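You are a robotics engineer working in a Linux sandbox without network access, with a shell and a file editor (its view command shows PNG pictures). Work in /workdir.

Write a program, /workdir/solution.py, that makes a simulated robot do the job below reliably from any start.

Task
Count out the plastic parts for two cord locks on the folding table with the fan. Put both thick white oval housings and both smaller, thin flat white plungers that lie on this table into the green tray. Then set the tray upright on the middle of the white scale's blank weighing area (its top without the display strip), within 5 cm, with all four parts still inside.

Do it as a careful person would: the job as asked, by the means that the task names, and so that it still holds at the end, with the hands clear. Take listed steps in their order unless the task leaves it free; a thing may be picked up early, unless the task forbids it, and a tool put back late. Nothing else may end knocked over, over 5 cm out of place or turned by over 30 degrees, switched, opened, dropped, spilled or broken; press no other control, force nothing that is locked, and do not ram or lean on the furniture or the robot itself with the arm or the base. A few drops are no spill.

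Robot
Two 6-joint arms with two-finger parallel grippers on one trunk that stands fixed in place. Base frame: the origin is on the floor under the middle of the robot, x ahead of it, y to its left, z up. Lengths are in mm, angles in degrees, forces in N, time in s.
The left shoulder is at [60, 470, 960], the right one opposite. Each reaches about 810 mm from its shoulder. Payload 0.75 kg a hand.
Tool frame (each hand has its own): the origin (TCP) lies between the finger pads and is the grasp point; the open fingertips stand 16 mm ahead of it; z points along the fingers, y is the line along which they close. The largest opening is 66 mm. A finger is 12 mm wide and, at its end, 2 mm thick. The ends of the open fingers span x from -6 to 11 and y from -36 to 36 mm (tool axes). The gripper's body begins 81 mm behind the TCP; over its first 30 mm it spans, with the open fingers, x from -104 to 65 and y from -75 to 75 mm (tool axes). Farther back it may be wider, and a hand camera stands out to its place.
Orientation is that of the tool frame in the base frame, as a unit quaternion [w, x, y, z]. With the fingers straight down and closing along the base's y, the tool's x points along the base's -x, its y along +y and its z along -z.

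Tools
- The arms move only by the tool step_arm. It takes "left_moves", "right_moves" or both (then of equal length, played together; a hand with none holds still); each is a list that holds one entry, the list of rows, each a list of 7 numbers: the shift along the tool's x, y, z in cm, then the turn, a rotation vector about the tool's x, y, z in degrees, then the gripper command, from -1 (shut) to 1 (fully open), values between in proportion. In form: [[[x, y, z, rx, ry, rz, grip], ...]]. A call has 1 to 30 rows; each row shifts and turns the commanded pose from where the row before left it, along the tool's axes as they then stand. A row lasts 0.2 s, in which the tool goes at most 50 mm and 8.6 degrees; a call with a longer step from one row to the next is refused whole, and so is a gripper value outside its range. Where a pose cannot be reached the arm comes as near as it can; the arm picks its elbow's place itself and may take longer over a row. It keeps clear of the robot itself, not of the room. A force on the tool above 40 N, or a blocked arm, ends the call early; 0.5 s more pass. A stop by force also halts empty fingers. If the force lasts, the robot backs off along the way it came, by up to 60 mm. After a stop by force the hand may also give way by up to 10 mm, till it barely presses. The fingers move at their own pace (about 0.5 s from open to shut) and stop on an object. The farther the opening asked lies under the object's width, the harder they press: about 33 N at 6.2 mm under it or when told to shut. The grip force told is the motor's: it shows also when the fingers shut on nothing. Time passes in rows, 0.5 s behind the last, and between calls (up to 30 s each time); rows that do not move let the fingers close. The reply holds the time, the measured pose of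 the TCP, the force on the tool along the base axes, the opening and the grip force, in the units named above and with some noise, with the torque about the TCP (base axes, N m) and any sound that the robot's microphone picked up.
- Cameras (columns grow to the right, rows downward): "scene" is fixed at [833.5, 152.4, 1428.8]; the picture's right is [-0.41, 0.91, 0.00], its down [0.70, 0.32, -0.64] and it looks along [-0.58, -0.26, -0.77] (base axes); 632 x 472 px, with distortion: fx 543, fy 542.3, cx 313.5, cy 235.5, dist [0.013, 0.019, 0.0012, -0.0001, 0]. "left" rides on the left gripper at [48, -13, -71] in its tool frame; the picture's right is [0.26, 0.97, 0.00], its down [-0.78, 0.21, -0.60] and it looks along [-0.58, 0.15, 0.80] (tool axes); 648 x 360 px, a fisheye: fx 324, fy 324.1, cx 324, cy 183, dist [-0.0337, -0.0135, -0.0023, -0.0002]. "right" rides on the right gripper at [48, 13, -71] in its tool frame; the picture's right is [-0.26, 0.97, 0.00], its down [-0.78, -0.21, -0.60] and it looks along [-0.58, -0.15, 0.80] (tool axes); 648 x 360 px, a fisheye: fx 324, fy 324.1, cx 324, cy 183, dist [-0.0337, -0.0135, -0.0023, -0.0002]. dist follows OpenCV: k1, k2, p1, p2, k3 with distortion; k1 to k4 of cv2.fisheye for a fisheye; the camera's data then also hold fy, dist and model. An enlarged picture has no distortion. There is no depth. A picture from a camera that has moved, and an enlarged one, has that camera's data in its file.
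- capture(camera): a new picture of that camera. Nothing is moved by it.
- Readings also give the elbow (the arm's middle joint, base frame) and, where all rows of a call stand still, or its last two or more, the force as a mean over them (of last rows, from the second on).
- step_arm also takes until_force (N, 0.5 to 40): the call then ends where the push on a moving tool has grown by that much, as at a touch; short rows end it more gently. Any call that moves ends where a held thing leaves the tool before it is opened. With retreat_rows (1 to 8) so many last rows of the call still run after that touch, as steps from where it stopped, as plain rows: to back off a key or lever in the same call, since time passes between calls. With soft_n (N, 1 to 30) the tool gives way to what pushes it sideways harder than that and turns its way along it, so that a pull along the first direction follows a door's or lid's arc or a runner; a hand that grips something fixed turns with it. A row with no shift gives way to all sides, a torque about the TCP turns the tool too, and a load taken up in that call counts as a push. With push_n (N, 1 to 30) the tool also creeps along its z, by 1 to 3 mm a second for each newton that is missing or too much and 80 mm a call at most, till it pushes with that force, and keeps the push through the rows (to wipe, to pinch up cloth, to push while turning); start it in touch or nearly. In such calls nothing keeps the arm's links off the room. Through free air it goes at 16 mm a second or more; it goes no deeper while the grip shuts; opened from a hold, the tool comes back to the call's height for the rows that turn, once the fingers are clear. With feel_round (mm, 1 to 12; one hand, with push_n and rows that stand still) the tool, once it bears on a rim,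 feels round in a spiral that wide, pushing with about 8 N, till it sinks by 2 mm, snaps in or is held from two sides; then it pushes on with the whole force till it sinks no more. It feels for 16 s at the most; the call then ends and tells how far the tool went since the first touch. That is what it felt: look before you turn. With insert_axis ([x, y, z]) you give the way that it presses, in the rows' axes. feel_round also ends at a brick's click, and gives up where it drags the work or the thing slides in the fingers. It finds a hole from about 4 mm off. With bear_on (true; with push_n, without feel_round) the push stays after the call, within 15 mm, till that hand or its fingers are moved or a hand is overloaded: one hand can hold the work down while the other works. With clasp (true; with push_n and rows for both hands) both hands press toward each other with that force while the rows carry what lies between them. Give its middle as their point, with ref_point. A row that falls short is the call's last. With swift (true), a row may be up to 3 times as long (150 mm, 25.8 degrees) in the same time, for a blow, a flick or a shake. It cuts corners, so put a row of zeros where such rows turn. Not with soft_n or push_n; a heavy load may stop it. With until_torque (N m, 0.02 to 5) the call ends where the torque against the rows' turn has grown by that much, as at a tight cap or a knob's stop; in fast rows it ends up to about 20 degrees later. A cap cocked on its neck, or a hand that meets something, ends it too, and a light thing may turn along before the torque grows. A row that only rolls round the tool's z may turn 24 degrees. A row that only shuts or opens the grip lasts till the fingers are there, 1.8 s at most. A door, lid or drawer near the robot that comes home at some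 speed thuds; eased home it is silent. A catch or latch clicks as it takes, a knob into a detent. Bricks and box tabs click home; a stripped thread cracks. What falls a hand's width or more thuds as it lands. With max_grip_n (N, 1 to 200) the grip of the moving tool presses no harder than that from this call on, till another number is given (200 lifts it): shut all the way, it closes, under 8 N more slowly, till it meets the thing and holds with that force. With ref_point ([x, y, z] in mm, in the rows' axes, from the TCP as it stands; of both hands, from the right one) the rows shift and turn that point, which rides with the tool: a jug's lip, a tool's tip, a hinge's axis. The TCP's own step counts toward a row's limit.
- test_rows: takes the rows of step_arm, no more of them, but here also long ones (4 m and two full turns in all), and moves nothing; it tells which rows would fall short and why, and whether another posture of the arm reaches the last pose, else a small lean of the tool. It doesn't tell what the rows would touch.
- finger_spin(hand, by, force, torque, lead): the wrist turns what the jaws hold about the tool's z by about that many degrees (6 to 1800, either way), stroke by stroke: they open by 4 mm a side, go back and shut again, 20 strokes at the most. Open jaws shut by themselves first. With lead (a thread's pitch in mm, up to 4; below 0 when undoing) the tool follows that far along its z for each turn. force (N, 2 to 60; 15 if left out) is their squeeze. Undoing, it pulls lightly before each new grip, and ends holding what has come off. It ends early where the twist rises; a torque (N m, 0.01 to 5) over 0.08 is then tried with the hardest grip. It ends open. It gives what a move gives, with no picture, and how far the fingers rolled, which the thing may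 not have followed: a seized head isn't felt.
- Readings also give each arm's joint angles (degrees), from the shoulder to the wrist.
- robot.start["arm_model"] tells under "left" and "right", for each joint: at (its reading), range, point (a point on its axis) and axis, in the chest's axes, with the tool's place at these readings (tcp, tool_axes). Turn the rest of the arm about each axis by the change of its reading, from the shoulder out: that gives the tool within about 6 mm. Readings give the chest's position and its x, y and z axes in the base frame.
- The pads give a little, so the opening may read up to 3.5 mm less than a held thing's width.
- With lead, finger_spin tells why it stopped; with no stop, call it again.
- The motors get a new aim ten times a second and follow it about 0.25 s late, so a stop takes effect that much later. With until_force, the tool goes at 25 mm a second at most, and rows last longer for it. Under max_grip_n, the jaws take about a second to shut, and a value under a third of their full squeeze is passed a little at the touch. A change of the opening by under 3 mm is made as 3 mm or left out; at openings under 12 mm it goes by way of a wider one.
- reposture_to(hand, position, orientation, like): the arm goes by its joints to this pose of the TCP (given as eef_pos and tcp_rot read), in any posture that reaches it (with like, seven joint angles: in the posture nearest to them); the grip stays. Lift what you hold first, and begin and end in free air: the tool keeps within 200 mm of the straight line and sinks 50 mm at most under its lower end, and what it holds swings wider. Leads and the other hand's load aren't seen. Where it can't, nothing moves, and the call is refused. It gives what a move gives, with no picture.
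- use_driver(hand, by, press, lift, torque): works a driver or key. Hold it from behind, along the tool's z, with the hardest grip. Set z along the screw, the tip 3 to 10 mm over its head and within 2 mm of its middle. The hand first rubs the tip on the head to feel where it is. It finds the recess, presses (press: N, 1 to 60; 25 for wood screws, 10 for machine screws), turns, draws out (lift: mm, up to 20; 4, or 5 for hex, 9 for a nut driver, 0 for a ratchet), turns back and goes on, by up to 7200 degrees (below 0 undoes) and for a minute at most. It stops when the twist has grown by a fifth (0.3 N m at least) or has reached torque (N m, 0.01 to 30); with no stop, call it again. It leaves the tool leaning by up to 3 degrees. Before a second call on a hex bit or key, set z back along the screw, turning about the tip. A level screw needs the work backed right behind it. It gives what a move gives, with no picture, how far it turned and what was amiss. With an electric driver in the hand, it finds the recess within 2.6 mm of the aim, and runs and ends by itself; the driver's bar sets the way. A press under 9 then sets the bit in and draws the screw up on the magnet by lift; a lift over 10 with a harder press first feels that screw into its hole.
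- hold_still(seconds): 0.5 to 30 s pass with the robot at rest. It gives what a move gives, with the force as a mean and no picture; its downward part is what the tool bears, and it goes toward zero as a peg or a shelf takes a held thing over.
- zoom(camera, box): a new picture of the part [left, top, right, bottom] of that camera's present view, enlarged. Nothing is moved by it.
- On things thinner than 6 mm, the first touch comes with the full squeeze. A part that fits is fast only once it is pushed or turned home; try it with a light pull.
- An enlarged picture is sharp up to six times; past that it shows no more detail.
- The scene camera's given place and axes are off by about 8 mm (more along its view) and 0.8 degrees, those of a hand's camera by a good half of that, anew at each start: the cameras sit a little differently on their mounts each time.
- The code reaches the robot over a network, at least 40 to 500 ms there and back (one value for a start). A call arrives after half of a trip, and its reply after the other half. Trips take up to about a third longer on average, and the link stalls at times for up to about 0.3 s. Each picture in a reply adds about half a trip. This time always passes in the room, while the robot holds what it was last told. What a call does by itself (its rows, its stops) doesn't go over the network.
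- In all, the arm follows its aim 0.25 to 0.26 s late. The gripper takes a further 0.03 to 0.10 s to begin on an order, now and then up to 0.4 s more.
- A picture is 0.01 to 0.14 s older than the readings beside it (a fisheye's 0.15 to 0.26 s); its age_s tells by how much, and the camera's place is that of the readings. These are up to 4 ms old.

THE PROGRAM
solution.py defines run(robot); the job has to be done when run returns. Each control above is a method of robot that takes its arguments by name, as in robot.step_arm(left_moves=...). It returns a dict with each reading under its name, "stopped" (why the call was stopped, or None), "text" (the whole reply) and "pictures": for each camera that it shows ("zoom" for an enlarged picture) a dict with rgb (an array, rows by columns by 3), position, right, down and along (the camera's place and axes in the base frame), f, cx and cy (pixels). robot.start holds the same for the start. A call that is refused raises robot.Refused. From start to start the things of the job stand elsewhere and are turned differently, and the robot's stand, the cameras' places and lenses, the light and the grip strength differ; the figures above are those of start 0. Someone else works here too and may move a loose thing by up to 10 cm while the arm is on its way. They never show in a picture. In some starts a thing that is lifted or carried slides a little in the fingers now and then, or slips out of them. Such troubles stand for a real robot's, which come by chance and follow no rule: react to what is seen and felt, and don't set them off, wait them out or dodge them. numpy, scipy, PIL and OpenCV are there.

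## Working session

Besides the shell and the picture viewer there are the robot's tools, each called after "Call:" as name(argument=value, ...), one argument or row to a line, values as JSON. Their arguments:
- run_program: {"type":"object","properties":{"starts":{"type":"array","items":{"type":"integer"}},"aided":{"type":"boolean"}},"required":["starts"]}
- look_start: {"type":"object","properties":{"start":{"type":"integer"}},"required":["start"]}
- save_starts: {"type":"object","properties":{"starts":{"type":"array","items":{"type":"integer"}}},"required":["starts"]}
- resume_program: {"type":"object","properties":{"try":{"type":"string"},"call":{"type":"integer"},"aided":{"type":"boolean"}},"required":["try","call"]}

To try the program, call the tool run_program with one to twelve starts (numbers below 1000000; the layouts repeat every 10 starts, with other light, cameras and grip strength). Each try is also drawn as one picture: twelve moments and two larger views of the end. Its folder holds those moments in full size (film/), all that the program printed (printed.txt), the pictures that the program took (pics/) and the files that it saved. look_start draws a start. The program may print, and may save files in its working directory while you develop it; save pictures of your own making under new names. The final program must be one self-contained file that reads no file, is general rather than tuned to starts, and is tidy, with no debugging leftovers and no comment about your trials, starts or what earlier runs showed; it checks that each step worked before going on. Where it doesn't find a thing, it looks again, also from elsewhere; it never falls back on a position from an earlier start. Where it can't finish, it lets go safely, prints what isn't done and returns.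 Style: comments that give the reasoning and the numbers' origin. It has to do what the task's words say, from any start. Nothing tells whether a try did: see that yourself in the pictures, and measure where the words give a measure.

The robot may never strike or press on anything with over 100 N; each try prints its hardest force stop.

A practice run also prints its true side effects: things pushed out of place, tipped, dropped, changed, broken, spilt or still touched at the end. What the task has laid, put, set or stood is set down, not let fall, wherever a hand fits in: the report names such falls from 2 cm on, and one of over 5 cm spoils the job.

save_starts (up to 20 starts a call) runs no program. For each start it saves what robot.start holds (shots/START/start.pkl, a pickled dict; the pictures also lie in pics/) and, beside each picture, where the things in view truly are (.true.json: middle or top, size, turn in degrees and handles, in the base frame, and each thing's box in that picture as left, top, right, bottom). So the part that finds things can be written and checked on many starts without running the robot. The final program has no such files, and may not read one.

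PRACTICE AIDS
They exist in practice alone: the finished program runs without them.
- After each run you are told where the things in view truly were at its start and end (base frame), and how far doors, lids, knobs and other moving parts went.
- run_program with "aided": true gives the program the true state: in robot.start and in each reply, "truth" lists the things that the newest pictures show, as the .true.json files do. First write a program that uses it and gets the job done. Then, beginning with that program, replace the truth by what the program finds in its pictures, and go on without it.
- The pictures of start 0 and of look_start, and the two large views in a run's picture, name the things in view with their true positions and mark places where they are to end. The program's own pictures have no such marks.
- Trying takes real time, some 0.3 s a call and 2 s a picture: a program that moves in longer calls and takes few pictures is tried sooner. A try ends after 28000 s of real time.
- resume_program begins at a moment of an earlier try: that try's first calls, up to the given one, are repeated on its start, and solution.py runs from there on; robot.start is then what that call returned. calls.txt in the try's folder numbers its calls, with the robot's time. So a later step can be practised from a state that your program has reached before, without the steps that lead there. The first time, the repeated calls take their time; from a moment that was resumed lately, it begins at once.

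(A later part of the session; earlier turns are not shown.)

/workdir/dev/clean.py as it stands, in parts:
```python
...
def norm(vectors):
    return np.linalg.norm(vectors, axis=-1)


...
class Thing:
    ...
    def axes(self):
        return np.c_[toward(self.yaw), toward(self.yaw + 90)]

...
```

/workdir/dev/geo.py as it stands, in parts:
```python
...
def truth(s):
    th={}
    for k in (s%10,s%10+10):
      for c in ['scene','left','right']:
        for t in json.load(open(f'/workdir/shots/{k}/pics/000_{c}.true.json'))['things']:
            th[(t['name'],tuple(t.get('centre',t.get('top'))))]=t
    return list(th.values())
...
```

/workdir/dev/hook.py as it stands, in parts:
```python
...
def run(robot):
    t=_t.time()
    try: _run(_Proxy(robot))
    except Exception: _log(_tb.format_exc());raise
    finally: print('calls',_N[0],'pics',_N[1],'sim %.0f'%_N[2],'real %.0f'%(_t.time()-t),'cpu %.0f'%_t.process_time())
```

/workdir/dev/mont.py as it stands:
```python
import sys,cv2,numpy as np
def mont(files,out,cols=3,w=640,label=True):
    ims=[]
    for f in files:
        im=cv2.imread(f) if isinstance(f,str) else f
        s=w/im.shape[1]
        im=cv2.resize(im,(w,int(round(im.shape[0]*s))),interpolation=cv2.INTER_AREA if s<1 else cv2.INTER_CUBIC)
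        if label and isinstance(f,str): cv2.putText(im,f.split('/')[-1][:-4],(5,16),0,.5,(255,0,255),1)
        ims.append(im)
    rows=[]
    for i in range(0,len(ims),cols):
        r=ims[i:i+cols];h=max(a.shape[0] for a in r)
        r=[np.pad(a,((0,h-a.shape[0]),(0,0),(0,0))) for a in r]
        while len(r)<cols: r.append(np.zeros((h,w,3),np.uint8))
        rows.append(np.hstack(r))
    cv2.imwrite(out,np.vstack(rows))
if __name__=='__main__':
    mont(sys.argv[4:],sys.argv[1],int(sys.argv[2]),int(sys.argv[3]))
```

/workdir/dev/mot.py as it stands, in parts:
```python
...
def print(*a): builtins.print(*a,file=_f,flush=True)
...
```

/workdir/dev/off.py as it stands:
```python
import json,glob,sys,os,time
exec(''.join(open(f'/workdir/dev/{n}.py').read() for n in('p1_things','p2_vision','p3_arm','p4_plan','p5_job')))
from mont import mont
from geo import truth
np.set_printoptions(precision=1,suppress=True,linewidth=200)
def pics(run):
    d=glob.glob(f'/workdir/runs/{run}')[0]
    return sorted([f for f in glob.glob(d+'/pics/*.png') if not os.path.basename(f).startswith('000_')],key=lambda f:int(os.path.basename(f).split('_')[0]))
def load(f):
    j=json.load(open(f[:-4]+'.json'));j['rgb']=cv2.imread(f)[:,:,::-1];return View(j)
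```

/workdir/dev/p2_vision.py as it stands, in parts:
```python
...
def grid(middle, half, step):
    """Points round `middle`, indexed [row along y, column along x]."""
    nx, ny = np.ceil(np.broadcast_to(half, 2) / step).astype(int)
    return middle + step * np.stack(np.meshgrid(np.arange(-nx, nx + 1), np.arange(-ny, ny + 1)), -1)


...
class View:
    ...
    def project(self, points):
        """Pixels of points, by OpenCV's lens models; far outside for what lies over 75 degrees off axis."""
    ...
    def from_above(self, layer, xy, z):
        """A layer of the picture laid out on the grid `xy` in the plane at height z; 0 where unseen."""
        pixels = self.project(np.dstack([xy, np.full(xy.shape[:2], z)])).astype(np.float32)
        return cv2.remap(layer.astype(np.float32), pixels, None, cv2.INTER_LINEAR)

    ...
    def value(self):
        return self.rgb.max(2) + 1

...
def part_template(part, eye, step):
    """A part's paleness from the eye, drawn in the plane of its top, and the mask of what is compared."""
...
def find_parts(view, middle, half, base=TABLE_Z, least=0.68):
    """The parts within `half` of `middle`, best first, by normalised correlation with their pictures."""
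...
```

Call:
run_program(
  starts=[1,2,3,4,5,6],
  aided=true,
)

```text
start 1: the program crashed; ended at 75 s after 43 calls; force stops 0; side effects: side table is still touched; picture: runs/008_start1/film.png
truly, at the start (base frame, mm): cord lock housing middle [269.0, 103.0, 704.0], turned -44.0 degrees; pass tray top [401.0, -37.0, 704.0], turned -2.0 degrees; cord lock plunger middle [354.0, -262.0, 702.0], turned 69.0 degrees; cord lock housing middle [366.0, -358.0, 704.0], turned 97.0 degrees; cord lock plunger middle [329.0, -210.0, 702.0], turned 76.0 degrees; green parts tray middle [401.0, -37.0, 717.0], turned -2.0 degrees; kitchen scale pan top [488.0, 140.0, 718.0], turned -90.0 degrees; kitchen scale tare button middle [384.0, 85.0, 719.0], slid to -0.0 (shut 0.0, open 2.0); kitchen scale middle [470.0, 140.0, 709.0], turned -90.0 degrees; beaker of tea middle [400.0, -500.0, 753.0], turned -90.0 degrees; spray bottle trigger middle [406.0, -614.0, 925.0], turned to -0.0 degrees (shut 0.0, open 20.0); desk fan vanes middle [696.0, -256.0, 965.0], turned to -0.0 degrees (shut 0.0, open 180.0); desk fan middle [689.0, -215.0, 899.0], turned 10.0 degrees; spray bottle middle [410.0, -650.0, 835.0], turned -84.0 degrees; folding table middle [549.0, -251.0, 350.0], turned -84.0 degrees; desk fan speed dial middle [701.0, -284.0, 747.0], turned to 0.0 degrees (shut 0.0, open 120.0)
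truly, at the end (base frame, mm): cord lock housing middle [269.0, 103.0, 704.0], turned -44.0 degrees; pass tray top [401.0, -37.0, 704.0], turned -2.0 degrees; cord lock plunger middle [354.0, -262.0, 702.0], turned 69.0 degrees; cord lock housing middle [366.0, -358.0, 704.0], turned 97.0 degrees; cord lock plunger middle [329.0, -210.0, 702.0], turned 76.0 degrees; green parts tray middle [401.0, -37.0, 717.0], turned -2.0 degrees; kitchen scale pan top [488.0, 140.0, 718.0], turned -90.0 degrees; beaker of tea middle [400.0, -500.0, 753.0], turned -90.0 degrees; folding table middle [549.0, -251.0, 350.0], turned -84.0 degrees; spray bottle middle [410.0, -650.0, 835.0], turned -84.0 degrees; kitchen scale tare button middle [384.0, 85.0, 719.0], slid to -0.0 (shut 0.0, open 2.0); desk fan speed dial middle [701.0, -284.0, 747.0], turned to 0.0 degrees (shut 0.0, open 120.0); kitchen scale middle [470.0, 140.0, 709.0], turned -90.0 degrees; dish cloth middle [671.0, -541.0, 701.0], its own corners [[505.0, -394.0, 701.0], [524.0, -696.0, 702.0], [827.0, -683.0, 701.0], [808.0, -381.0, 703.0]], 100% lying open; desk fan middle [689.0, -215.0, 899.0], turned 10.0 degrees; desk fan vanes middle [696.0, -256.0, 965.0], turned to -0.0 degrees (shut 0.0, open 180.0)
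truly, parts that move: kitchen scale tare button slides from 0 (shut) to 2 (open) mm: -0 at the start, -0 to -0 on the way, -0 at the end; spray bottle trigger turns from 0 (shut) to 20 (open) degrees: -0 at the start, -0 to -0 on the way, -0 at the end; desk fan vanes turns from 0 (shut) to 180 (open) degrees: -0 at the start, -0 to -0 on the way, -0 at the end; desk fan speed dial turns from 0 (shut) to 120 (open) degrees: 0 at the start, 0 to 0 on the way, 0 at the end
calls 43 pics 19 sim 75 real 126 cpu 25
Traceback (most recent call last):
  File "solution.py", line 1224, in run
    try: _run(_Proxy(robot))
         ~~~~^^^^^^^^^^^^^^^
  File "solution.py", line 1129, in run
    if job.next_step():
       ~~~~~~~~~~~~~^^
  File "solution.py", line 1173, in g
    r=f(*a,**k)
  File "solution.py", line 1113, in next_step
    self.fetch(part)
    ~~~~~~~~~~^^^^^^
  File "solution.py", line 1173, in g
    r=f(*a,**k)
  File "solution.py", line 965, in fetch
    self.pick(grasp)
    ~~~~~~~~~^^^^^^^
  File "solution.py", line 1173, in g
    r=f(*a,**k)
  File "solution.py", line 997, in pick
    arm.lower_to_touch(part.foot)
    ~~~~~~~~~~~~~~~~~~^^^^^^^^^^^
  File "solution.py", line 1191, in _low
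    finally: _log('   touch',s.side,_Q[0],'xyerr',s.tip[:2]-a[0],'z %.1f'%s.tip[2],'F',np.array(s.reading[s.side+'_wrist_force']));_Q[0]=None
                                                  ~~~~~~~~~^~~~~
ValueError: operands could not be broadcast together with shapes (2,) (3,)

start 2: the program crashed; ended at 53 s after 39 calls; force stops 0; side effects: side table is still touched; picture: runs/008_start2/film.png
truly, at the start (base frame, mm): cord lock housing middle [276.0, -88.0, 704.0], turned -84.0 degrees; pass tray top [463.0, -114.0, 704.0], turned -85.0 degrees; cord lock plunger middle [378.0, -61.0, 702.0], turned 173.0 degrees; cord lock housing middle [344.0, -206.0, 704.0], turned -66.0 degrees; cord lock plunger middle [357.0, -161.0, 702.0], turned 165.0 degrees; green parts tray middle [463.0, -114.0, 717.0], turned -85.0 degrees; kitchen scale pan top [488.0, 140.0, 718.0], turned -90.0 degrees; kitchen scale tare button middle [384.0, 85.0, 719.0], slid to -0.0 (shut 0.0, open 2.0); kitchen scale middle [470.0, 140.0, 709.0], turned -90.0 degrees; desk fan vanes middle [696.0, -256.0, 965.0], turned to -0.0 degrees (shut 0.0, open 180.0); desk fan middle [689.0, -215.0, 899.0], turned 10.0 degrees; beaker of tea middle [400.0, -500.0, 753.0], turned -90.0 degrees; spray bottle trigger middle [406.0, -614.0, 925.0], turned to -0.0 degrees (shut 0.0, open 20.0); desk fan speed dial middle [701.0, -284.0, 747.0], turned to 0.0 degrees (shut 0.0, open 120.0); folding table middle [550.0, -251.0, 350.0], turned -84.0 degrees
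truly, at the end (base frame, mm): cord lock housing middle [276.0, -88.0, 704.0], turned -84.0 degrees; pass tray top [463.0, -114.0, 704.0], turned -85.0 degrees; cord lock plunger middle [378.0, -61.0, 702.0], turned 173.0 degrees; cord lock housing middle [344.0, -206.0, 704.0], turned -66.0 degrees; cord lock plunger middle [357.0, -161.0, 702.0], turned 165.0 degrees; green parts tray middle [463.0, -114.0, 717.0], turned -85.0 degrees; kitchen scale pan top [488.0, 140.0, 718.0], turned -90.0 degrees; folding table middle [550.0, -251.0, 350.0], turned -84.0 degrees; kitchen scale tare button middle [384.0, 85.0, 719.0], slid to -0.0 (shut 0.0, open 2.0); kitchen scale middle [470.0, 140.0, 709.0], turned -90.0 degrees; beaker of tea middle [400.0, -500.0, 753.0], turned -90.0 degrees; desk fan middle [689.0, -215.0, 899.0], turned 10.0 degrees; desk fan speed dial middle [701.0, -284.0, 747.0], turned to 0.0 degrees (shut 0.0, open 120.0); desk fan vanes middle [696.0, -256.0, 965.0], turned to -0.0 degrees (shut 0.0, open 180.0)
truly, parts that move: kitchen scale tare button slides from 0 (shut) to 2 (open) mm: -0 at the start, -0 to -0 on the way, -0 at the end; desk fan vanes turns from 0 (shut) to 180 (open) degrees: -0 at the start, -0 to -0 on the way, -0 at the end; spray bottle trigger turns from 0 (shut) to 20 (open) degrees: -0 at the start, -0 to -0 on the way, -0 at the end; desk fan speed dial turns from 0 (shut) to 120 (open) degrees: 0 at the start, 0 to 0 on the way, 0 at the end
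calls 39 pics 18 sim 53 real 85 cpu 17
Traceback (most recent call last):
  File "solution.py", line 1224, in run
    try: _run(_Proxy(robot))
         ~~~~^^^^^^^^^^^^^^^
  File "solution.py", line 1129, in run
    if job.next_step():
       ~~~~~~~~~~~~~^^
  File "solution.py", line 1173, in g
    r=f(*a,**k)
  File "solution.py", line 1113, in next_step
    self.fetch(part)
    ~~~~~~~~~~^^^^^^
  File "solution.py", line 1173, in g
    r=f(*a,**k)
  File "solution.py", line 965, in fetch
    self.pick(grasp)
    ~~~~~~~~~^^^^^^^
  File "solution.py", line 1173, in g
    r=f(*a,**k)
  File "solution.py", line 997, in pick
    arm.lower_to_touch(part.foot)
    ~~~~~~~~~~~~~~~~~~^^^^^^^^^^^
  File "solution.py", line 1191, in _low
    finally: _log('   touch',s.side,_Q[0],'xyerr',s.tip[:2]-a[0],'z %.1f'%s.tip[2],'F',np.array(s.reading[s.side+'_wrist_force']));_Q[0]=None
                                                  ~~~~~~~~~^~~~~
ValueError: operands could not be broadcast together with shapes (2,) (3,)

start 3: the program crashed; ended at 53 s after 37 calls; force stops 0; side effects: side table is still touched; picture: runs/008_start3/film.png
truly, at the start (base frame, mm): cord lock housing middle [325.0, 29.0, 704.0], turned -1.0 degrees; pass tray top [442.0, 2.0, 704.0], turned 179.0 degrees; cord lock plunger middle [387.0, -212.0, 702.0], turned 133.0 degrees; cord lock housing middle [383.0, -131.0, 704.0], turned 106.0 degrees; cord lock plunger middle [325.0, 12.0, 702.0], turned -179.0 degrees; green parts tray middle [442.0, 2.0, 717.0], turned 179.0 degrees; kitchen scale pan top [488.0, 190.0, 718.0], turned -90.0 degrees; desk fan vanes middle [696.0, -206.0, 965.0], turned to -0.0 degrees (shut 0.0, open 180.0); desk fan middle [689.0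, -165.0, 899.0], turned 10.0 degrees; kitchen scale tare button middle [384.0, 135.0, 719.0], slid to -0.0 (shut 0.0, open 2.0); beaker of tea middle [400.0, -450.0, 753.0], turned -90.0 degrees; kitchen scale middle [470.0, 190.0, 709.0], turned -90.0 degrees; desk fan speed dial middle [701.0, -234.0, 747.0], turned to 0.0 degrees (shut 0.0, open 120.0); folding table middle [549.0, -201.0, 350.0], turned -84.0 degrees; spray bottle trigger middle [406.0, -564.0, 925.0], turned to -0.0 degrees (shut 0.0, open 20.0); spray bottle middle [410.0, -600.0, 835.0], turned -84.0 degrees
truly, at the end (base frame, mm): cord lock housing middle [325.0, 29.0, 704.0], turned -1.0 degrees; pass tray top [442.0, 2.0, 704.0], turned 179.0 degrees; cord lock plunger middle [387.0, -212.0, 702.0], turned 133.0 degrees; cord lock housing middle [383.0, -131.0, 704.0], turned 106.0 degrees; cord lock plunger middle [325.0, 12.0, 702.0], turned -179.0 degrees; green parts tray middle [442.0, 2.0, 717.0], turned 179.0 degrees; kitchen scale pan top [488.0, 190.0, 718.0], turned -90.0 degrees; folding table middle [549.0, -201.0, 350.0], turned -84.0 degrees; kitchen scale tare button middle [384.0, 135.0, 719.0], slid to -0.0 (shut 0.0, open 2.0); desk fan middle [689.0, -165.0, 899.0], turned 10.0 degrees; beaker of tea middle [400.0, -450.0, 753.0], turned -90.0 degrees; kitchen scale middle [470.0, 190.0, 709.0], turned -90.0 degrees; desk fan speed dial middle [701.0, -234.0, 747.0], turned to 0.0 degrees (shut 0.0, open 120.0); desk fan vanes middle [696.0, -206.0, 965.0], turned to -0.0 degrees (shut 0.0, open 180.0)
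truly, parts that move: desk fan vanes turns from 0 (shut) to 180 (open) degrees: -0 at the start, -0 to -0 on the way, -0 at the end; kitchen scale tare button slides from 0 (shut) to 2 (open) mm: -0 at the start, -0 to -0 on the way, -0 at the end; desk fan speed dial turns from 0 (shut) to 120 (open) degrees: 0 at the start, 0 to 0 on the way, 0 at the end; spray bottle trigger turns from 0 (shut) to 20 (open) degrees: -0 at the start, -0 to -0 on the way, -0 at the end
calls 37 pics 17 sim 52 real 94 cpu 17
Traceback (most recent call last):
  File "solution.py", line 1224, in run
    try: _run(_Proxy(robot))
         ~~~~^^^^^^^^^^^^^^^
  File "solution.py", line 1129, in run
    if job.next_step():
       ~~~~~~~~~~~~~^^
  File "solution.py", line 1173, in g
    r=f(*a,**k)
  File "solution.py", line 1113, in next_step
    self.fetch(part)
    ~~~~~~~~~~^^^^^^
  File "solution.py", line 1173, in g
    r=f(*a,**k)
  File "solution.py", line 965, in fetch
    self.pick(grasp)
    ~~~~~~~~~^^^^^^^
  File "solution.py", line 1173, in g
    r=f(*a,**k)
  File "solution.py", line 997, in pick
    arm.lower_to_touch(part.foot)
    ~~~~~~~~~~~~~~~~~~^^^^^^^^^^^
  File "solution.py", line 1191, in _low
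    finally: _log('   touch',s.side,_Q[0],'xyerr',s.tip[:2]-a[0],'z %.1f'%s.tip[2],'F',np.array(s.reading[s.side+'_wrist_force']));_Q[0]=None
                                                  ~~~~~~~~~^~~~~
ValueError: operands could not be broadcast together with shapes (2,) (3,)

start 4: the program crashed; ended at 57 s after 37 calls; force stops 0; side effects: side table is still touched; picture: runs/008_start4/film.png
truly, at the start (base frame, mm): cord lock housing middle [266.0, 125.0, 704.0], turned 155.0 degrees; pass tray top [407.0, -51.0, 704.0], turned 84.0 degrees; cord lock plunger middle [383.0, -186.0, 702.0], turned 166.0 degrees; cord lock housing middle [312.0, -162.0, 704.0], turned -1.0 degrees; cord lock plunger middle [308.0, -49.0, 702.0], turned -58.0 degrees; green parts tray middle [407.0, -51.0, 717.0], turned 84.0 degrees; kitchen scale pan top [438.0, 140.0, 718.0], turned -90.0 degrees; kitchen scale tare button middle [334.0, 85.0, 719.0], slid to -0.0 (shut 0.0, open 2.0); desk fan vanes middle [646.0, -256.0, 965.0], turned to -0.0 degrees (shut 0.0, open 180.0); kitchen scale middle [420.0, 140.0, 709.0], turned -90.0 degrees; desk fan middle [639.0, -215.0, 899.0], turned 10.0 degrees; beaker of tea middle [350.0, -500.0, 753.0], turned -90.0 degrees; folding table middle [499.0, -251.0, 350.0], turned -84.0 degrees; desk fan speed dial middle [651.0, -284.0, 747.0], turned to 0.0 degrees (shut 0.0, open 120.0); spray bottle trigger middle [356.0, -614.0, 925.0], turned to -0.0 degrees (shut 0.0, open 20.0); spray bottle middle [360.0, -650.0, 835.0], turned -84.0 degrees
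truly, at the end (base frame, mm): cord lock housing middle [266.0, 125.0, 704.0], turned 155.0 degrees; pass tray top [407.0, -51.0, 704.0], turned 84.0 degrees; cord lock plunger middle [383.0, -186.0, 702.0], turned 166.0 degrees; cord lock housing middle [312.0, -162.0, 704.0], turned -1.0 degrees; cord lock plunger middle [308.0, -49.0, 702.0], turned -58.0 degrees; green parts tray middle [407.0, -51.0, 717.0], turned 84.0 degrees; kitchen scale pan top [438.0, 140.0, 718.0], turned -90.0 degrees; kitchen scale tare button middle [334.0, 85.0, 719.0], slid to -0.0 (shut 0.0, open 2.0); kitchen scale middle [420.0, 140.0, 709.0], turned -90.0 degrees; beaker of tea middle [350.0, -500.0, 753.0], turned -90.0 degrees; desk fan vanes middle [646.0, -256.0, 965.0], turned to -0.0 degrees (shut 0.0, open 180.0); spray bottle middle [360.0, -650.0, 835.0], turned -84.0 degrees; desk fan middle [639.0, -215.0, 899.0], turned 10.0 degrees; folding table middle [499.0, -251.0, 350.0], turned -84.0 degrees; desk fan speed dial middle [651.0, -284.0, 747.0], turned to 0.0 degrees (shut 0.0, open 120.0)
truly, parts that move: kitchen scale tare button slides from 0 (shut) to 2 (open) mm: -0 at the start, -0 to -0 on the way, -0 at the end; desk fan vanes turns from 0 (shut) to 180 (open) degrees: -0 at the start, -0 to -0 on the way, -0 at the end; desk fan speed dial turns from 0 (shut) to 120 (open) degrees: 0 at the start, 0 to 0 on the way, 0 at the end; spray bottle trigger turns from 0 (shut) to 20 (open) degrees: -0 at the start, -0 to -0 on the way, -0 at the end
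calls 37 pics 17 sim 57 real 93 cpu 18
Traceback (most recent call last):
  File "solution.py", line 1224, in run
    try: _run(_Proxy(robot))
         ~~~~^^^^^^^^^^^^^^^
  File "solution.py", line 1129, in run
    if job.next_step():
       ~~~~~~~~~~~~~^^
  File "solution.py", line 1173, in g
    r=f(*a,**k)
  File "solution.py", line 1113, in next_step
    self.fetch(part)
    ~~~~~~~~~~^^^^^^
  File "solution.py", line 1173, in g
    r=f(*a,**k)
  File "solution.py", line 965, in fetch
    self.pick(grasp)
    ~~~~~~~~~^^^^^^^
  File "solution.py", line 1173, in g
    r=f(*a,**k)
  File "solution.py", line 997, in pick
    arm.lower_to_touch(part.foot)
    ~~~~~~~~~~~~~~~~~~^^^^^^^^^^^
  File "solution.py", line 1191, in _low
    finally: _log('   touch',s.side,_Q[0],'xyerr',s.tip[:2]-a[0],'z %.1f'%s.tip[2],'F',np.array(s.reading[s.side+'_wrist_force']));_Q[0]=None
                                                  ~~~~~~~~~^~~~~
ValueError: operands could not be broadcast together with shapes (2,) (3,)

start 5: the program ran to its end; ended at 724 s after 363 calls; force stops 0; side effects: none; picture: runs/008_start5/film.png
truly, at the start (base frame, mm): cord lock housing middle [301.0, 93.0, 704.0], turned 81.0 degrees; pass tray top [464.0, -31.0, 704.0], turned 86.0 degrees; cord lock plunger middle [358.0, -184.0, 702.0], turned -86.0 degrees; cord lock housing middle [453.0, -153.0, 704.0], turned -128.0 degrees; cord lock plunger middle [387.0, -53.0, 702.0], turned 59.0 degrees; green parts tray middle [464.0, -31.0, 717.0], turned 86.0 degrees; kitchen scale pan top [488.0, 190.0, 718.0], turned -90.0 degrees; beaker of tea middle [400.0, -450.0, 753.0], turned -90.0 degrees; desk fan vanes middle [696.0, -206.0, 965.0], turned to -0.0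 degrees (shut 0.0, open 180.0); desk fan middle [689.0, -165.0, 899.0], turned 10.0 degrees; kitchen scale tare button middle [384.0, 135.0, 719.0], slid to -0.0 (shut 0.0, open 2.0); desk fan speed dial middle [701.0, -234.0, 747.0], turned to 0.0 degrees (shut 0.0, open 120.0); folding table middle [549.0, -201.0, 350.0], turned -84.0 degrees; kitchen scale middle [470.0, 190.0, 709.0], turned -90.0 degrees; spray bottle middle [410.0, -600.0, 835.0], turned -84.0 degrees; dish cloth middle [671.0, -491.0, 701.0], its own corners [[505.0, -344.0, 701.0], [524.0, -646.0, 702.0], [827.0, -633.0, 701.0], [809.0, -331.0, 703.0]], 100% lying open
truly, at the end (base frame, mm): cord lock housing middle [301.0, 93.0, 704.0], turned 81.0 degrees; pass tray top [464.0, -31.0, 704.0], turned 86.0 degrees; cord lock plunger middle [358.0, -184.0, 702.0], turned -86.0 degrees; cord lock housing middle [453.0, -153.0, 704.0], turned -128.0 degrees; cord lock plunger middle [387.0, -53.0, 702.0], turned 59.0 degrees; green parts tray middle [464.0, -31.0, 717.0], turned 86.0 degrees; kitchen scale pan top [488.0, 190.0, 718.0], turned -90.0 degrees; kitchen scale tare button middle [384.0, 135.0, 719.0], slid to -0.0 (shut 0.0, open 2.0); kitchen scale middle [470.0, 190.0, 709.0], turned -90.0 degrees; folding table middle [549.0, -201.0, 350.0], turned -84.0 degrees; desk fan middle [689.0, -165.0, 899.0], turned 10.0 degrees; desk fan speed dial middle [701.0, -234.0, 747.0], turned to 0.0 degrees (shut 0.0, open 120.0); beaker of tea middle [400.0, -450.0, 753.0], turned -90.0 degrees; desk fan vanes middle [696.0, -206.0, 965.0], turned to -0.0 degrees (shut 0.0, open 180.0)
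truly, parts that move: desk fan vanes turns from 0 (shut) to 180 (open) degrees: -0 at the start, -0 to -0 on the way, -0 at the end; kitchen scale tare button slides from 0 (shut) to 2 (open) mm: -0 at the start, -0 to -0 on the way, -0 at the end; desk fan speed dial turns from 0 (shut) to 120 (open) degrees: 0 at the start, 0 to 0 on the way, 0 at the end; spray bottle trigger turns from 0 (shut) to 20 (open) degrees: -0 at the start, -0 to -0 on the way, -0 at the end
Setback: the part no longer lies as it did
Setback: the part no longer lies as it did
Setback: the part no longer lies as it did
Setback: the part no longer lies as it did
Setback: the part no longer lies as it did
Setback: the part no longer lies as it did
Setback: the part no longer lies as it did
Setback: the part no longer lies as it did
Setback: the part no longer lies as it did
Setback: the part no longer lies as it did
Setback: the part no longer lies as it did
Setback: the part no longer lies as it did
Setback: the part no longer lies as it did
Setback: the part no longer lies as it did
Setback: the part no longer lies as it did
Setback: the part no longer lies as it did
Setback: the part no longer lies as it did
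Setback: the part no longer lies as it did
Setback: the part no longer lies as it did
Setback: the part no longer lies as it did
Not done: 2 housing(s) not seen in the tray.
Not done: 2 plunger(s) not seen in the tray.
Not done: the tray is not on the middle of the scale's weighing area.
calls 363 pics 207 sim 724 real 987 cpu 228

start 6: the program crashed; ended at 48 s after 36 calls; force stops 0; side effects: side table is still touched; picture: runs/008_start6/film.png
truly, at the start (base frame, mm): cord lock housing middle [391.0, 27.0, 704.0], turned 169.0 degrees; pass tray top [500.0, -29.0, 704.0], turned -105.0 degrees; cord lock plunger middle [434.0, -169.0, 702.0], turned -17.0 degrees; cord lock housing middle [392.0, -279.0, 704.0], turned 36.0 degrees; cord lock plunger middle [383.0, -59.0, 702.0], turned 16.0 degrees; green parts tray middle [500.0, -29.0, 717.0], turned -105.0 degrees; kitchen scale pan top [538.0, 190.0, 718.0], turned -90.0 degrees; kitchen scale tare button middle [434.0, 135.0, 719.0], slid to -0.0 (shut 0.0, open 2.0); kitchen scale middle [520.0, 190.0, 709.0], turned -90.0 degrees; beaker of tea middle [450.0, -450.0, 753.0], turned -90.0 degrees; desk fan vanes middle [746.0, -206.0, 965.0], turned to -0.0 degrees (shut 0.0, open 180.0); spray bottle trigger middle [456.0, -564.0, 925.0], turned to -0.0 degrees (shut 0.0, open 20.0); desk fan middle [739.0, -165.0, 899.0], turned 10.0 degrees; folding table middle [599.0, -201.0, 350.0], turned -84.0 degrees; desk fan speed dial middle [751.0, -234.0, 747.0], turned to 0.0 degrees (shut 0.0, open 120.0); spray bottle middle [460.0, -600.0, 835.0], turned -84.0 degrees
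truly, at the end (base frame, mm): cord lock housing middle [391.0, 27.0, 704.0], turned 169.0 degrees; pass tray top [500.0, -29.0, 704.0], turned -105.0 degrees; cord lock plunger middle [434.0, -169.0, 702.0], turned -17.0 degrees; cord lock housing middle [392.0, -279.0, 704.0], turned 36.0 degrees; cord lock plunger middle [383.0, -59.0, 702.0], turned 16.0 degrees; green parts tray middle [500.0, -29.0, 717.0], turned -105.0 degrees; kitchen scale pan top [538.0, 190.0, 718.0], turned -90.0 degrees; beaker of tea middle [450.0, -450.0, 753.0], turned -90.0 degrees; folding table middle [599.0, -201.0, 350.0], turned -84.0 degrees; kitchen scale tare button middle [434.0, 135.0, 719.0], slid to -0.0 (shut 0.0, open 2.0); spray bottle middle [460.0, -600.0, 835.0], turned -84.0 degrees; desk fan speed dial middle [751.0, -234.0, 747.0], turned to 0.0 degrees (shut 0.0, open 120.0); kitchen scale middle [520.0, 190.0, 709.0], turned -90.0 degrees; spray bottle trigger middle [456.0, -564.0, 925.0], turned to -0.0 degrees (shut 0.0, open 20.0); desk fan middle [739.0, -165.0, 899.0], turned 10.0 degrees; dish cloth middle [721.0, -491.0, 701.0], its own corners [[555.0, -344.0, 701.0], [574.0, -646.0, 702.0], [877.0, -633.0, 701.0], [859.0, -331.0, 703.0]], 100% lying open
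truly, parts that move: kitchen scale tare button slides from 0 (shut) to 2 (open) mm: -0 at the start, -0 to -0 on the way, -0 at the end; desk fan vanes turns from 0 (shut) to 180 (open) degrees: -0 at the start, -0 to -0 on the way, -0 at the end; spray bottle trigger turns from 0 (shut) to 20 (open) degrees: -0 at the start, -0 to -0 on the way, -0 at the end; desk fan speed dial turns from 0 (shut) to 120 (open) degrees: 0 at the start, 0 to 0 on the way, 0 at the end
calls 36 pics 17 sim 48 real 89 cpu 16
Traceback (most recent call last):
  File "solution.py", line 1224, in run
    try: _run(_Proxy(robot))
         ~~~~^^^^^^^^^^^^^^^
  File "solution.py", line 1129, in run
    if job.next_step():
       ~~~~~~~~~~~~~^^
  File "solution.py", line 1173, in g
    r=f(*a,**k)
  File "solution.py", line 1113, in next_step
    self.fetch(part)
    ~~~~~~~~~~^^^^^^
  File "solution.py", line 1173, in g
    r=f(*a,**k)
  File "solution.py", line 965, in fetch
    self.pick(grasp)
    ~~~~~~~~~^^^^^^^
  File "solution.py", line 1173, in g
    r=f(*a,**k)
  File "solution.py", line 997, in pick
    arm.lower_to_touch(part.foot)
    ~~~~~~~~~~~~~~~~~~^^^^^^^^^^^
  File "solution.py", line 1191, in _low
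    finally: _log('   touch',s.side,_Q[0],'xyerr',s.tip[:2]-a[0],'z %.1f'%s.tip[2],'F',np.array(s.reading[s.side+'_wrist_force']));_Q[0]=None
                                                  ~~~~~~~~~^~~~~
ValueError: operands could not be broadcast together with shapes (2,) (3,)
```

```bash
cd /workdir/dev; sed -i "s/s.tip\[:2\]-a\[0\]/(s.tip-a[0])[:2]/; s/except Exception: _log(_tb.format_exc());raise/except Exception as e: _log(_tb.format_exc());print('CRASH',repr(e))/" hook.py; cd ../runs/008_start5; grep mount log.txt | head -5; awk '/>> choose_grasp/{f=1} f' log.txt | head -16 | cut -c1-170; cd ../../dev; python3 - <<'EOF'
from off import *
P=pics('008_start5');mont(P[13:19],'/tmp/m.png',3,520)
EOF
```

```text
   find_mount_error pic1 -> [[0.8 2.5 1.7] 1.0]
   find_mount_error pic2 -> [[-0.8 -0.8 -2.4] 1.0]
>> choose_grasp  right housing(297,79 y81 b0 s0.79 err[ -4 -14])  call 20 t=42
   cheapest -> C(1.9 right P([292.3  20.2 795.2] h97 t10)   st518)
   move right P([292.3  20.2 795.2] h97 t10) err [ 1.4  0.1 -1. ] F [1.4 2.7 4.5] via P([347.2 -28.6 818.5] h72 t5)
   find_outline pic15 -> tray(484,-41 y90 b0 s0.55 err[ 20 -10])
   follow -> None
   find_parts pic14 -> [housing(301,96 y81 b0 s0.80 err[0 3])]
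   cheapest -> C(4.5 right P([301.1  96.3 700. ] h81 t30) 16  st521)
>> pick  C(4.5 right P([301.1  96.3 700. ] h81 t30) 16  st521) call 23 t=48
   move right P([296.4  66.6 752. ] h81 t30) err [-0.4  0.1  0.8] F [2.  3.9 5.3] via P([295.   43.4 772.8] h89 t20)
   move right P([298.2  78.5 731.2] h81 t30) err [-0.9  1.1  0.3] F [ -6.4 -15.2   6.4] 
   find_parts pic16 -> [housing(292,94 y79 b0 s0.60 err[-9  1])]
   move right P([292.1  93.8 714. ] h81 t30) err [ 1.4 -0.4 -0.5] F [ -7.3 -15.8   6.6] 
   find_parts pic17 -> []
!! SETBACK the part no longer lies as it did
>> next_step  call 28 t=57
   move right P([293.5  93.3 760. ] h81 t30) err [-0.5 -2.2 -6.3] F [ 7.5 14.9 -9.8] 
```

View /tmp/m.png

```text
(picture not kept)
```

```bash
cd /workdir/dev; cat > t4.py <<'EOF'
from off import *
import off
from multiprocessing import Pool
cv2.setNumThreads(1)
KS=(0,0.3,0.45,0.55,0.65)
def job(a):
    f,xy,name,half=a;o=[]
    for k in KS:
        v=load(f);v.__dict__['paleness']=((v.rgb.min(2)-k*v.rgb.max(2))/(1-k)).clip(0)
        p=find_parts(v,xy,half,least=0.4);o.append((p[0].score*(1 if name is None or p[0].shape.name in name else -1)) if p else 0)
    return f,name,o
J=[]
for s in (1,2,3,4,5,6):
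    for f in pics(f'008_start{s}')[7:19]:
        v=load(f)
        for t in truth(s):
            if 'cord' not in t['name']: continue
            c=np.array(t['centre']);u=v.project(c);h,w=v.rgb.shape[:2]
            if 30<u[0]<w-30 and 25<u[1]<h-25 and v.focal[0]/norm(c-v.position)>1.2 and v.value[int(u[1]),int(u[0])-12:int(u[0])+12].max()>90: J.append((f,c[:2],t['name'],28 if 'zoom' in f else 14))
for f in pics('007_start0')[54:138]:
    if 'zoom' in f:
        v=load(f);a=v.axes[:,2];J.append((f,(v.position+a*(700-v.position[2])/a[2])[:2],None,20))
with Pool(2) as P: R=P.map(job,J)
np.set_printoptions(precision=2)
T=np.array([o for f,n,o in R if n]);F=np.array([o for f,n,o in R if not n])
print(len(T),'true pct',np.percentile(T,[5,10,25,50],axis=0),'\nfalse',len(F),np.sort(F,0)[-4:])
for f,n,o in R:
    if n and min(o)<0.7: print(f[14:],n[10:],np.array(o))
EOF
time python3 t4.py
```

```text
56 true pct [[0.54 0.5  0.46 0.59 0.19]
 [0.61 0.68 0.7  0.71 0.66]
 [0.79 0.84 0.85 0.85 0.82]
 [0.88 0.9  0.9  0.9  0.88]] 
false 68 [[0.   0.   0.   0.   0.  ]
 [0.   0.   0.   0.   0.  ]
 [0.   0.   0.   0.   0.  ]
 [0.46 0.45 0.45 0.44 0.42]]
008_start2/pics/023_zoom.png plunger [-0.9  -0.91 -0.9  -0.88 -0.85]
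008_start2/pics/032_right.png plunger [ 0.68  0.69  0.7   0.7  -0.71]
008_start2/pics/032_right.png plunger [ 0.68  0.7   0.7   0.7  -0.71]
008_start2/pics/034_right.png plunger [0.54 0.5  0.45 0.47 0.5 ]
008_start2/pics/034_right.png plunger [0.54 0.5  0.46 0.47 0.49]
008_start3/pics/029_right.png housing [0.63 0.69 0.74 0.76 0.78]
008_start3/pics/031_right.png plunger [0.7  0.72 0.74 0.75 0.75]
008_start4/pics/017_right.png plunger [-0.67 -0.71 -0.67  0.93  0.92]
008_start4/pics/033_left.png housing [0.68 0.74 0.74 0.71 0.65]
008_start5/pics/033_right.png housing [0.59 0.66 0.71 0.75 0.78]
008_start5/pics/035_right.png housing [0.53 0.55 0.59 0.63 0.66]
real	1m50.516s
user	3m34.841s
sys	0m0.641s
```

```bash
cd /workdir/dev; cat > t5.py <<'EOF'
from off import *
L=[('008_start2/pics/023_zoom.png',2),('008_start2/pics/032_right.png',2),('008_start2/pics/034_right.png',2),('008_start3/pics/029_right.png',3),('008_start3/pics/031_right.png',3),('008_start4/pics/033_left.png',4),('008_start5/pics/035_right.png',5)]
A=[];B=[];C=[]
for f,s in L:
    v=load('/workdir/runs/'+f);k=.55;v.__dict__['paleness']=((v.rgb.min(2)-k*v.rgb.max(2))/(1-k)).clip(0)
    T=[t for t in truth(s) if 'cord' in t['name']];h,w=v.rgb.shape[:2]
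    t=min(T,key=lambda t:norm(v.project(np.array(t['centre']))-[w/2,h/3]));c=np.array(t['centre'][:2])
    p=find_parts(v,c,25,least=.4)[0];xy=grid(p.xy,20,.2)
    A.append(v.from_above(v.rgb,xy,p.top)[:,:,::-1].astype(np.uint8));B.append(np.dstack([v.from_above(v.paleness,xy,p.top).astype(np.uint8)]*3))
    pic,m=part_template(p,v.position,.2);C.append(np.dstack([((pic*200+40).clip(0,255)*m).astype(np.uint8)]*3));print(p.shape.name,'%.2f'%p.score,t['name'],t.get('size'))
mont(A+B+C,'/tmp/m.png',7,200)
EOF
python3 t5.py
```

```text
plunger 0.66 cord lock plunger [18.0, 14.0, 4.0]
plunger 0.94 cord lock plunger [18.0, 14.0, 4.0]
plunger 0.92 cord lock plunger [18.0, 14.0, 4.0]
housing 0.94 cord lock housing [24.0, 16.0, 8.0]
housing 0.82 cord lock housing [24.0, 16.0, 8.0]
housing 0.71 cord lock housing [24.0, 16.0, 8.0]
housing 0.63 cord lock housing [24.0, 16.0, 8.0]
```

View /tmp/m.png

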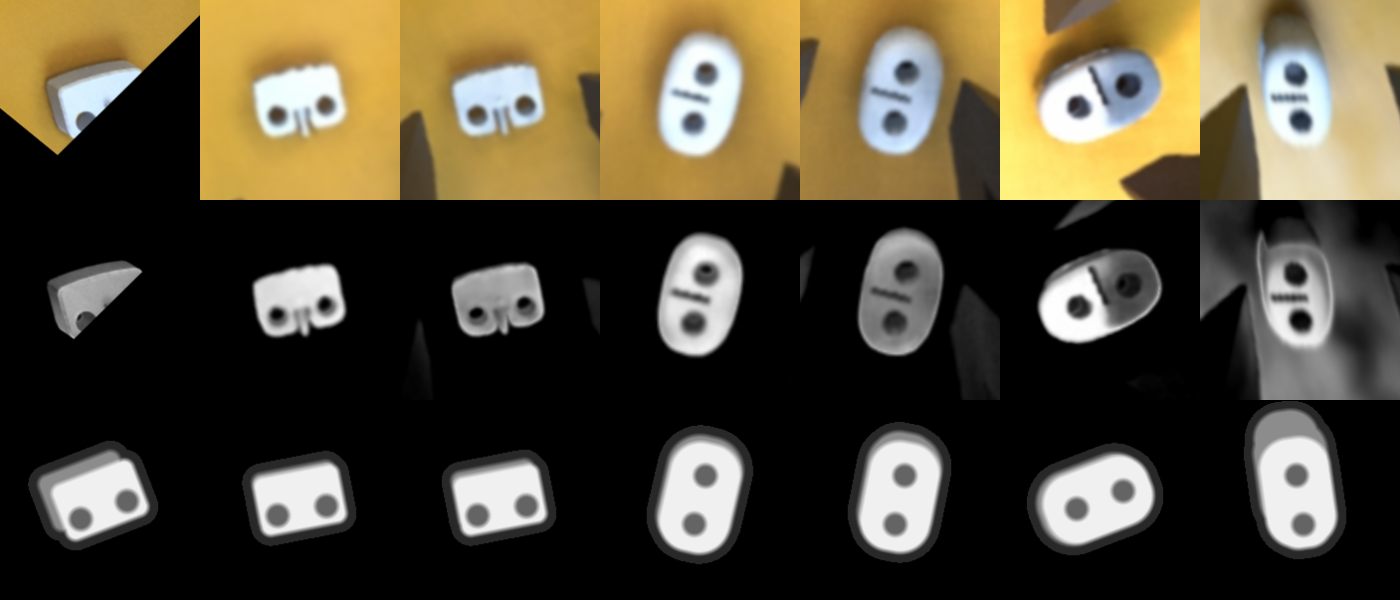

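```bash
cd /workdir/dev; cat > t4.py <<'EOF'
from off import *
from multiprocessing import Pool
cv2.setNumThreads(1)
def feats(v,xy):
    B=v.rgb[...,2];G=v.rgb[...,:2].max(2)+1;r=B/G
    g=grid(xy,28,1.5);rr=v.from_above(r,g,703);ok=(v.from_above(v.value,g,703)>100)&(rr<0.9)
    k=np.clip(np.percentile(rr[ok],70)+0.03,0.5,0.85) if ok.any() else .5
    e=((B-k*G)/(1-k)).clip(0)
    return [((v.rgb.min(2)-.55*v.rgb.max(2))/.45).clip(0),e,np.minimum(e,B),16*np.sqrt(np.minimum(e,B)),np.minimum(np.minimum(e,B),150),200*np.tanh(np.minimum(e,B)/150)]
def job(a):
    f,xy,name,half=a;o=[];v=load(f)
    for ft in feats(v,xy):
        v.__dict__['paleness']=ft.astype(np.float32)
        p=find_parts(v,xy,half,least=0.45)
        if name: p=[q for q in p if q.shape.name in name]
        o.append(p[0].score if p else 0)
    return f,name,o
J=[]
for s in (1,2,3,4,5,6):
    for f in pics(f'008_start{s}')[7:19]:
        v=load(f)
        for t in truth(s):
            if 'cord' not in t['name']: continue
            c=np.array(t['centre']);u=v.project(c);h,w=v.rgb.shape[:2];m=22*v.focal[0]/norm(c-v.position)
            if m<u[0]<w-m and m*.6<u[1]<h-m and m>26 and v.value[int(u[1]),int(u[0])-12:int(u[0])+12].max()>90: J.append((f,c[:2],t['name'],30))
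for f in pics('007_start0')[54:138]:
    if 'zoom' in f:
        v=load(f);a=v.axes[:,2];J.append((f,(v.position+a*(700-v.position[2])/a[2])[:2],None,20))
with Pool(2) as P: R=P.map(job,J)
np.set_printoptions(precision=2)
T=np.array([o for f,n,o in R if n]);F=np.array([o for f,n,o in R if not n])
print(len(T),'true pct',np.percentile(T,[5,10,25,50],axis=0),'\nfalse',len(F),np.sort(F,0)[-3:])
for f,n,o in R:
    if n and min(o)<0.76: print(f[14:],n[10:],np.array(o))
EOF
time python3 t4.py
```

```text
52 true pct [[0.64 0.78 0.79 0.75 0.7  0.74]
 [0.7  0.8  0.81 0.77 0.79 0.79]
 [0.85 0.87 0.89 0.87 0.85 0.86]
 [0.9  0.91 0.91 0.9  0.88 0.9 ]] 
false 68 [[0.   0.   0.   0.   0.   0.  ]
 [0.   0.   0.   0.   0.   0.  ]
 [0.   0.45 0.45 0.   0.   0.  ]]
008_start2/pics/023_zoom.png plunger [0.66 0.65 0.65 0.67 0.67 0.67]
008_start2/pics/032_right.png plunger [0.7  0.86 0.9  0.85 0.82 0.85]
008_start2/pics/032_right.png plunger [0.7  0.86 0.9  0.85 0.82 0.85]
008_start2/pics/034_right.png plunger [0.5  0.77 0.79 0.72 0.68 0.71]
008_start2/pics/034_right.png plunger [0.5  0.77 0.79 0.72 0.68 0.71]
008_start3/pics/029_right.png housing [0.76 0.79 0.81 0.77 0.71 0.76]
008_start3/pics/029_right.png plunger [0.82 0.81 0.82 0.77 0.73 0.76]
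008_start4/pics/033_left.png housing [0.71 0.89 0.87 0.87 0.86 0.87]
008_start5/pics/033_right.png housing [0.75 0.81 0.82 0.83 0.82 0.82]
008_start5/pics/035_right.png housing [0.63 0.79 0.8  0.77 0.79 0.79]
real	1m48.448s
user	3m27.740s
sys	0m0.997s
```

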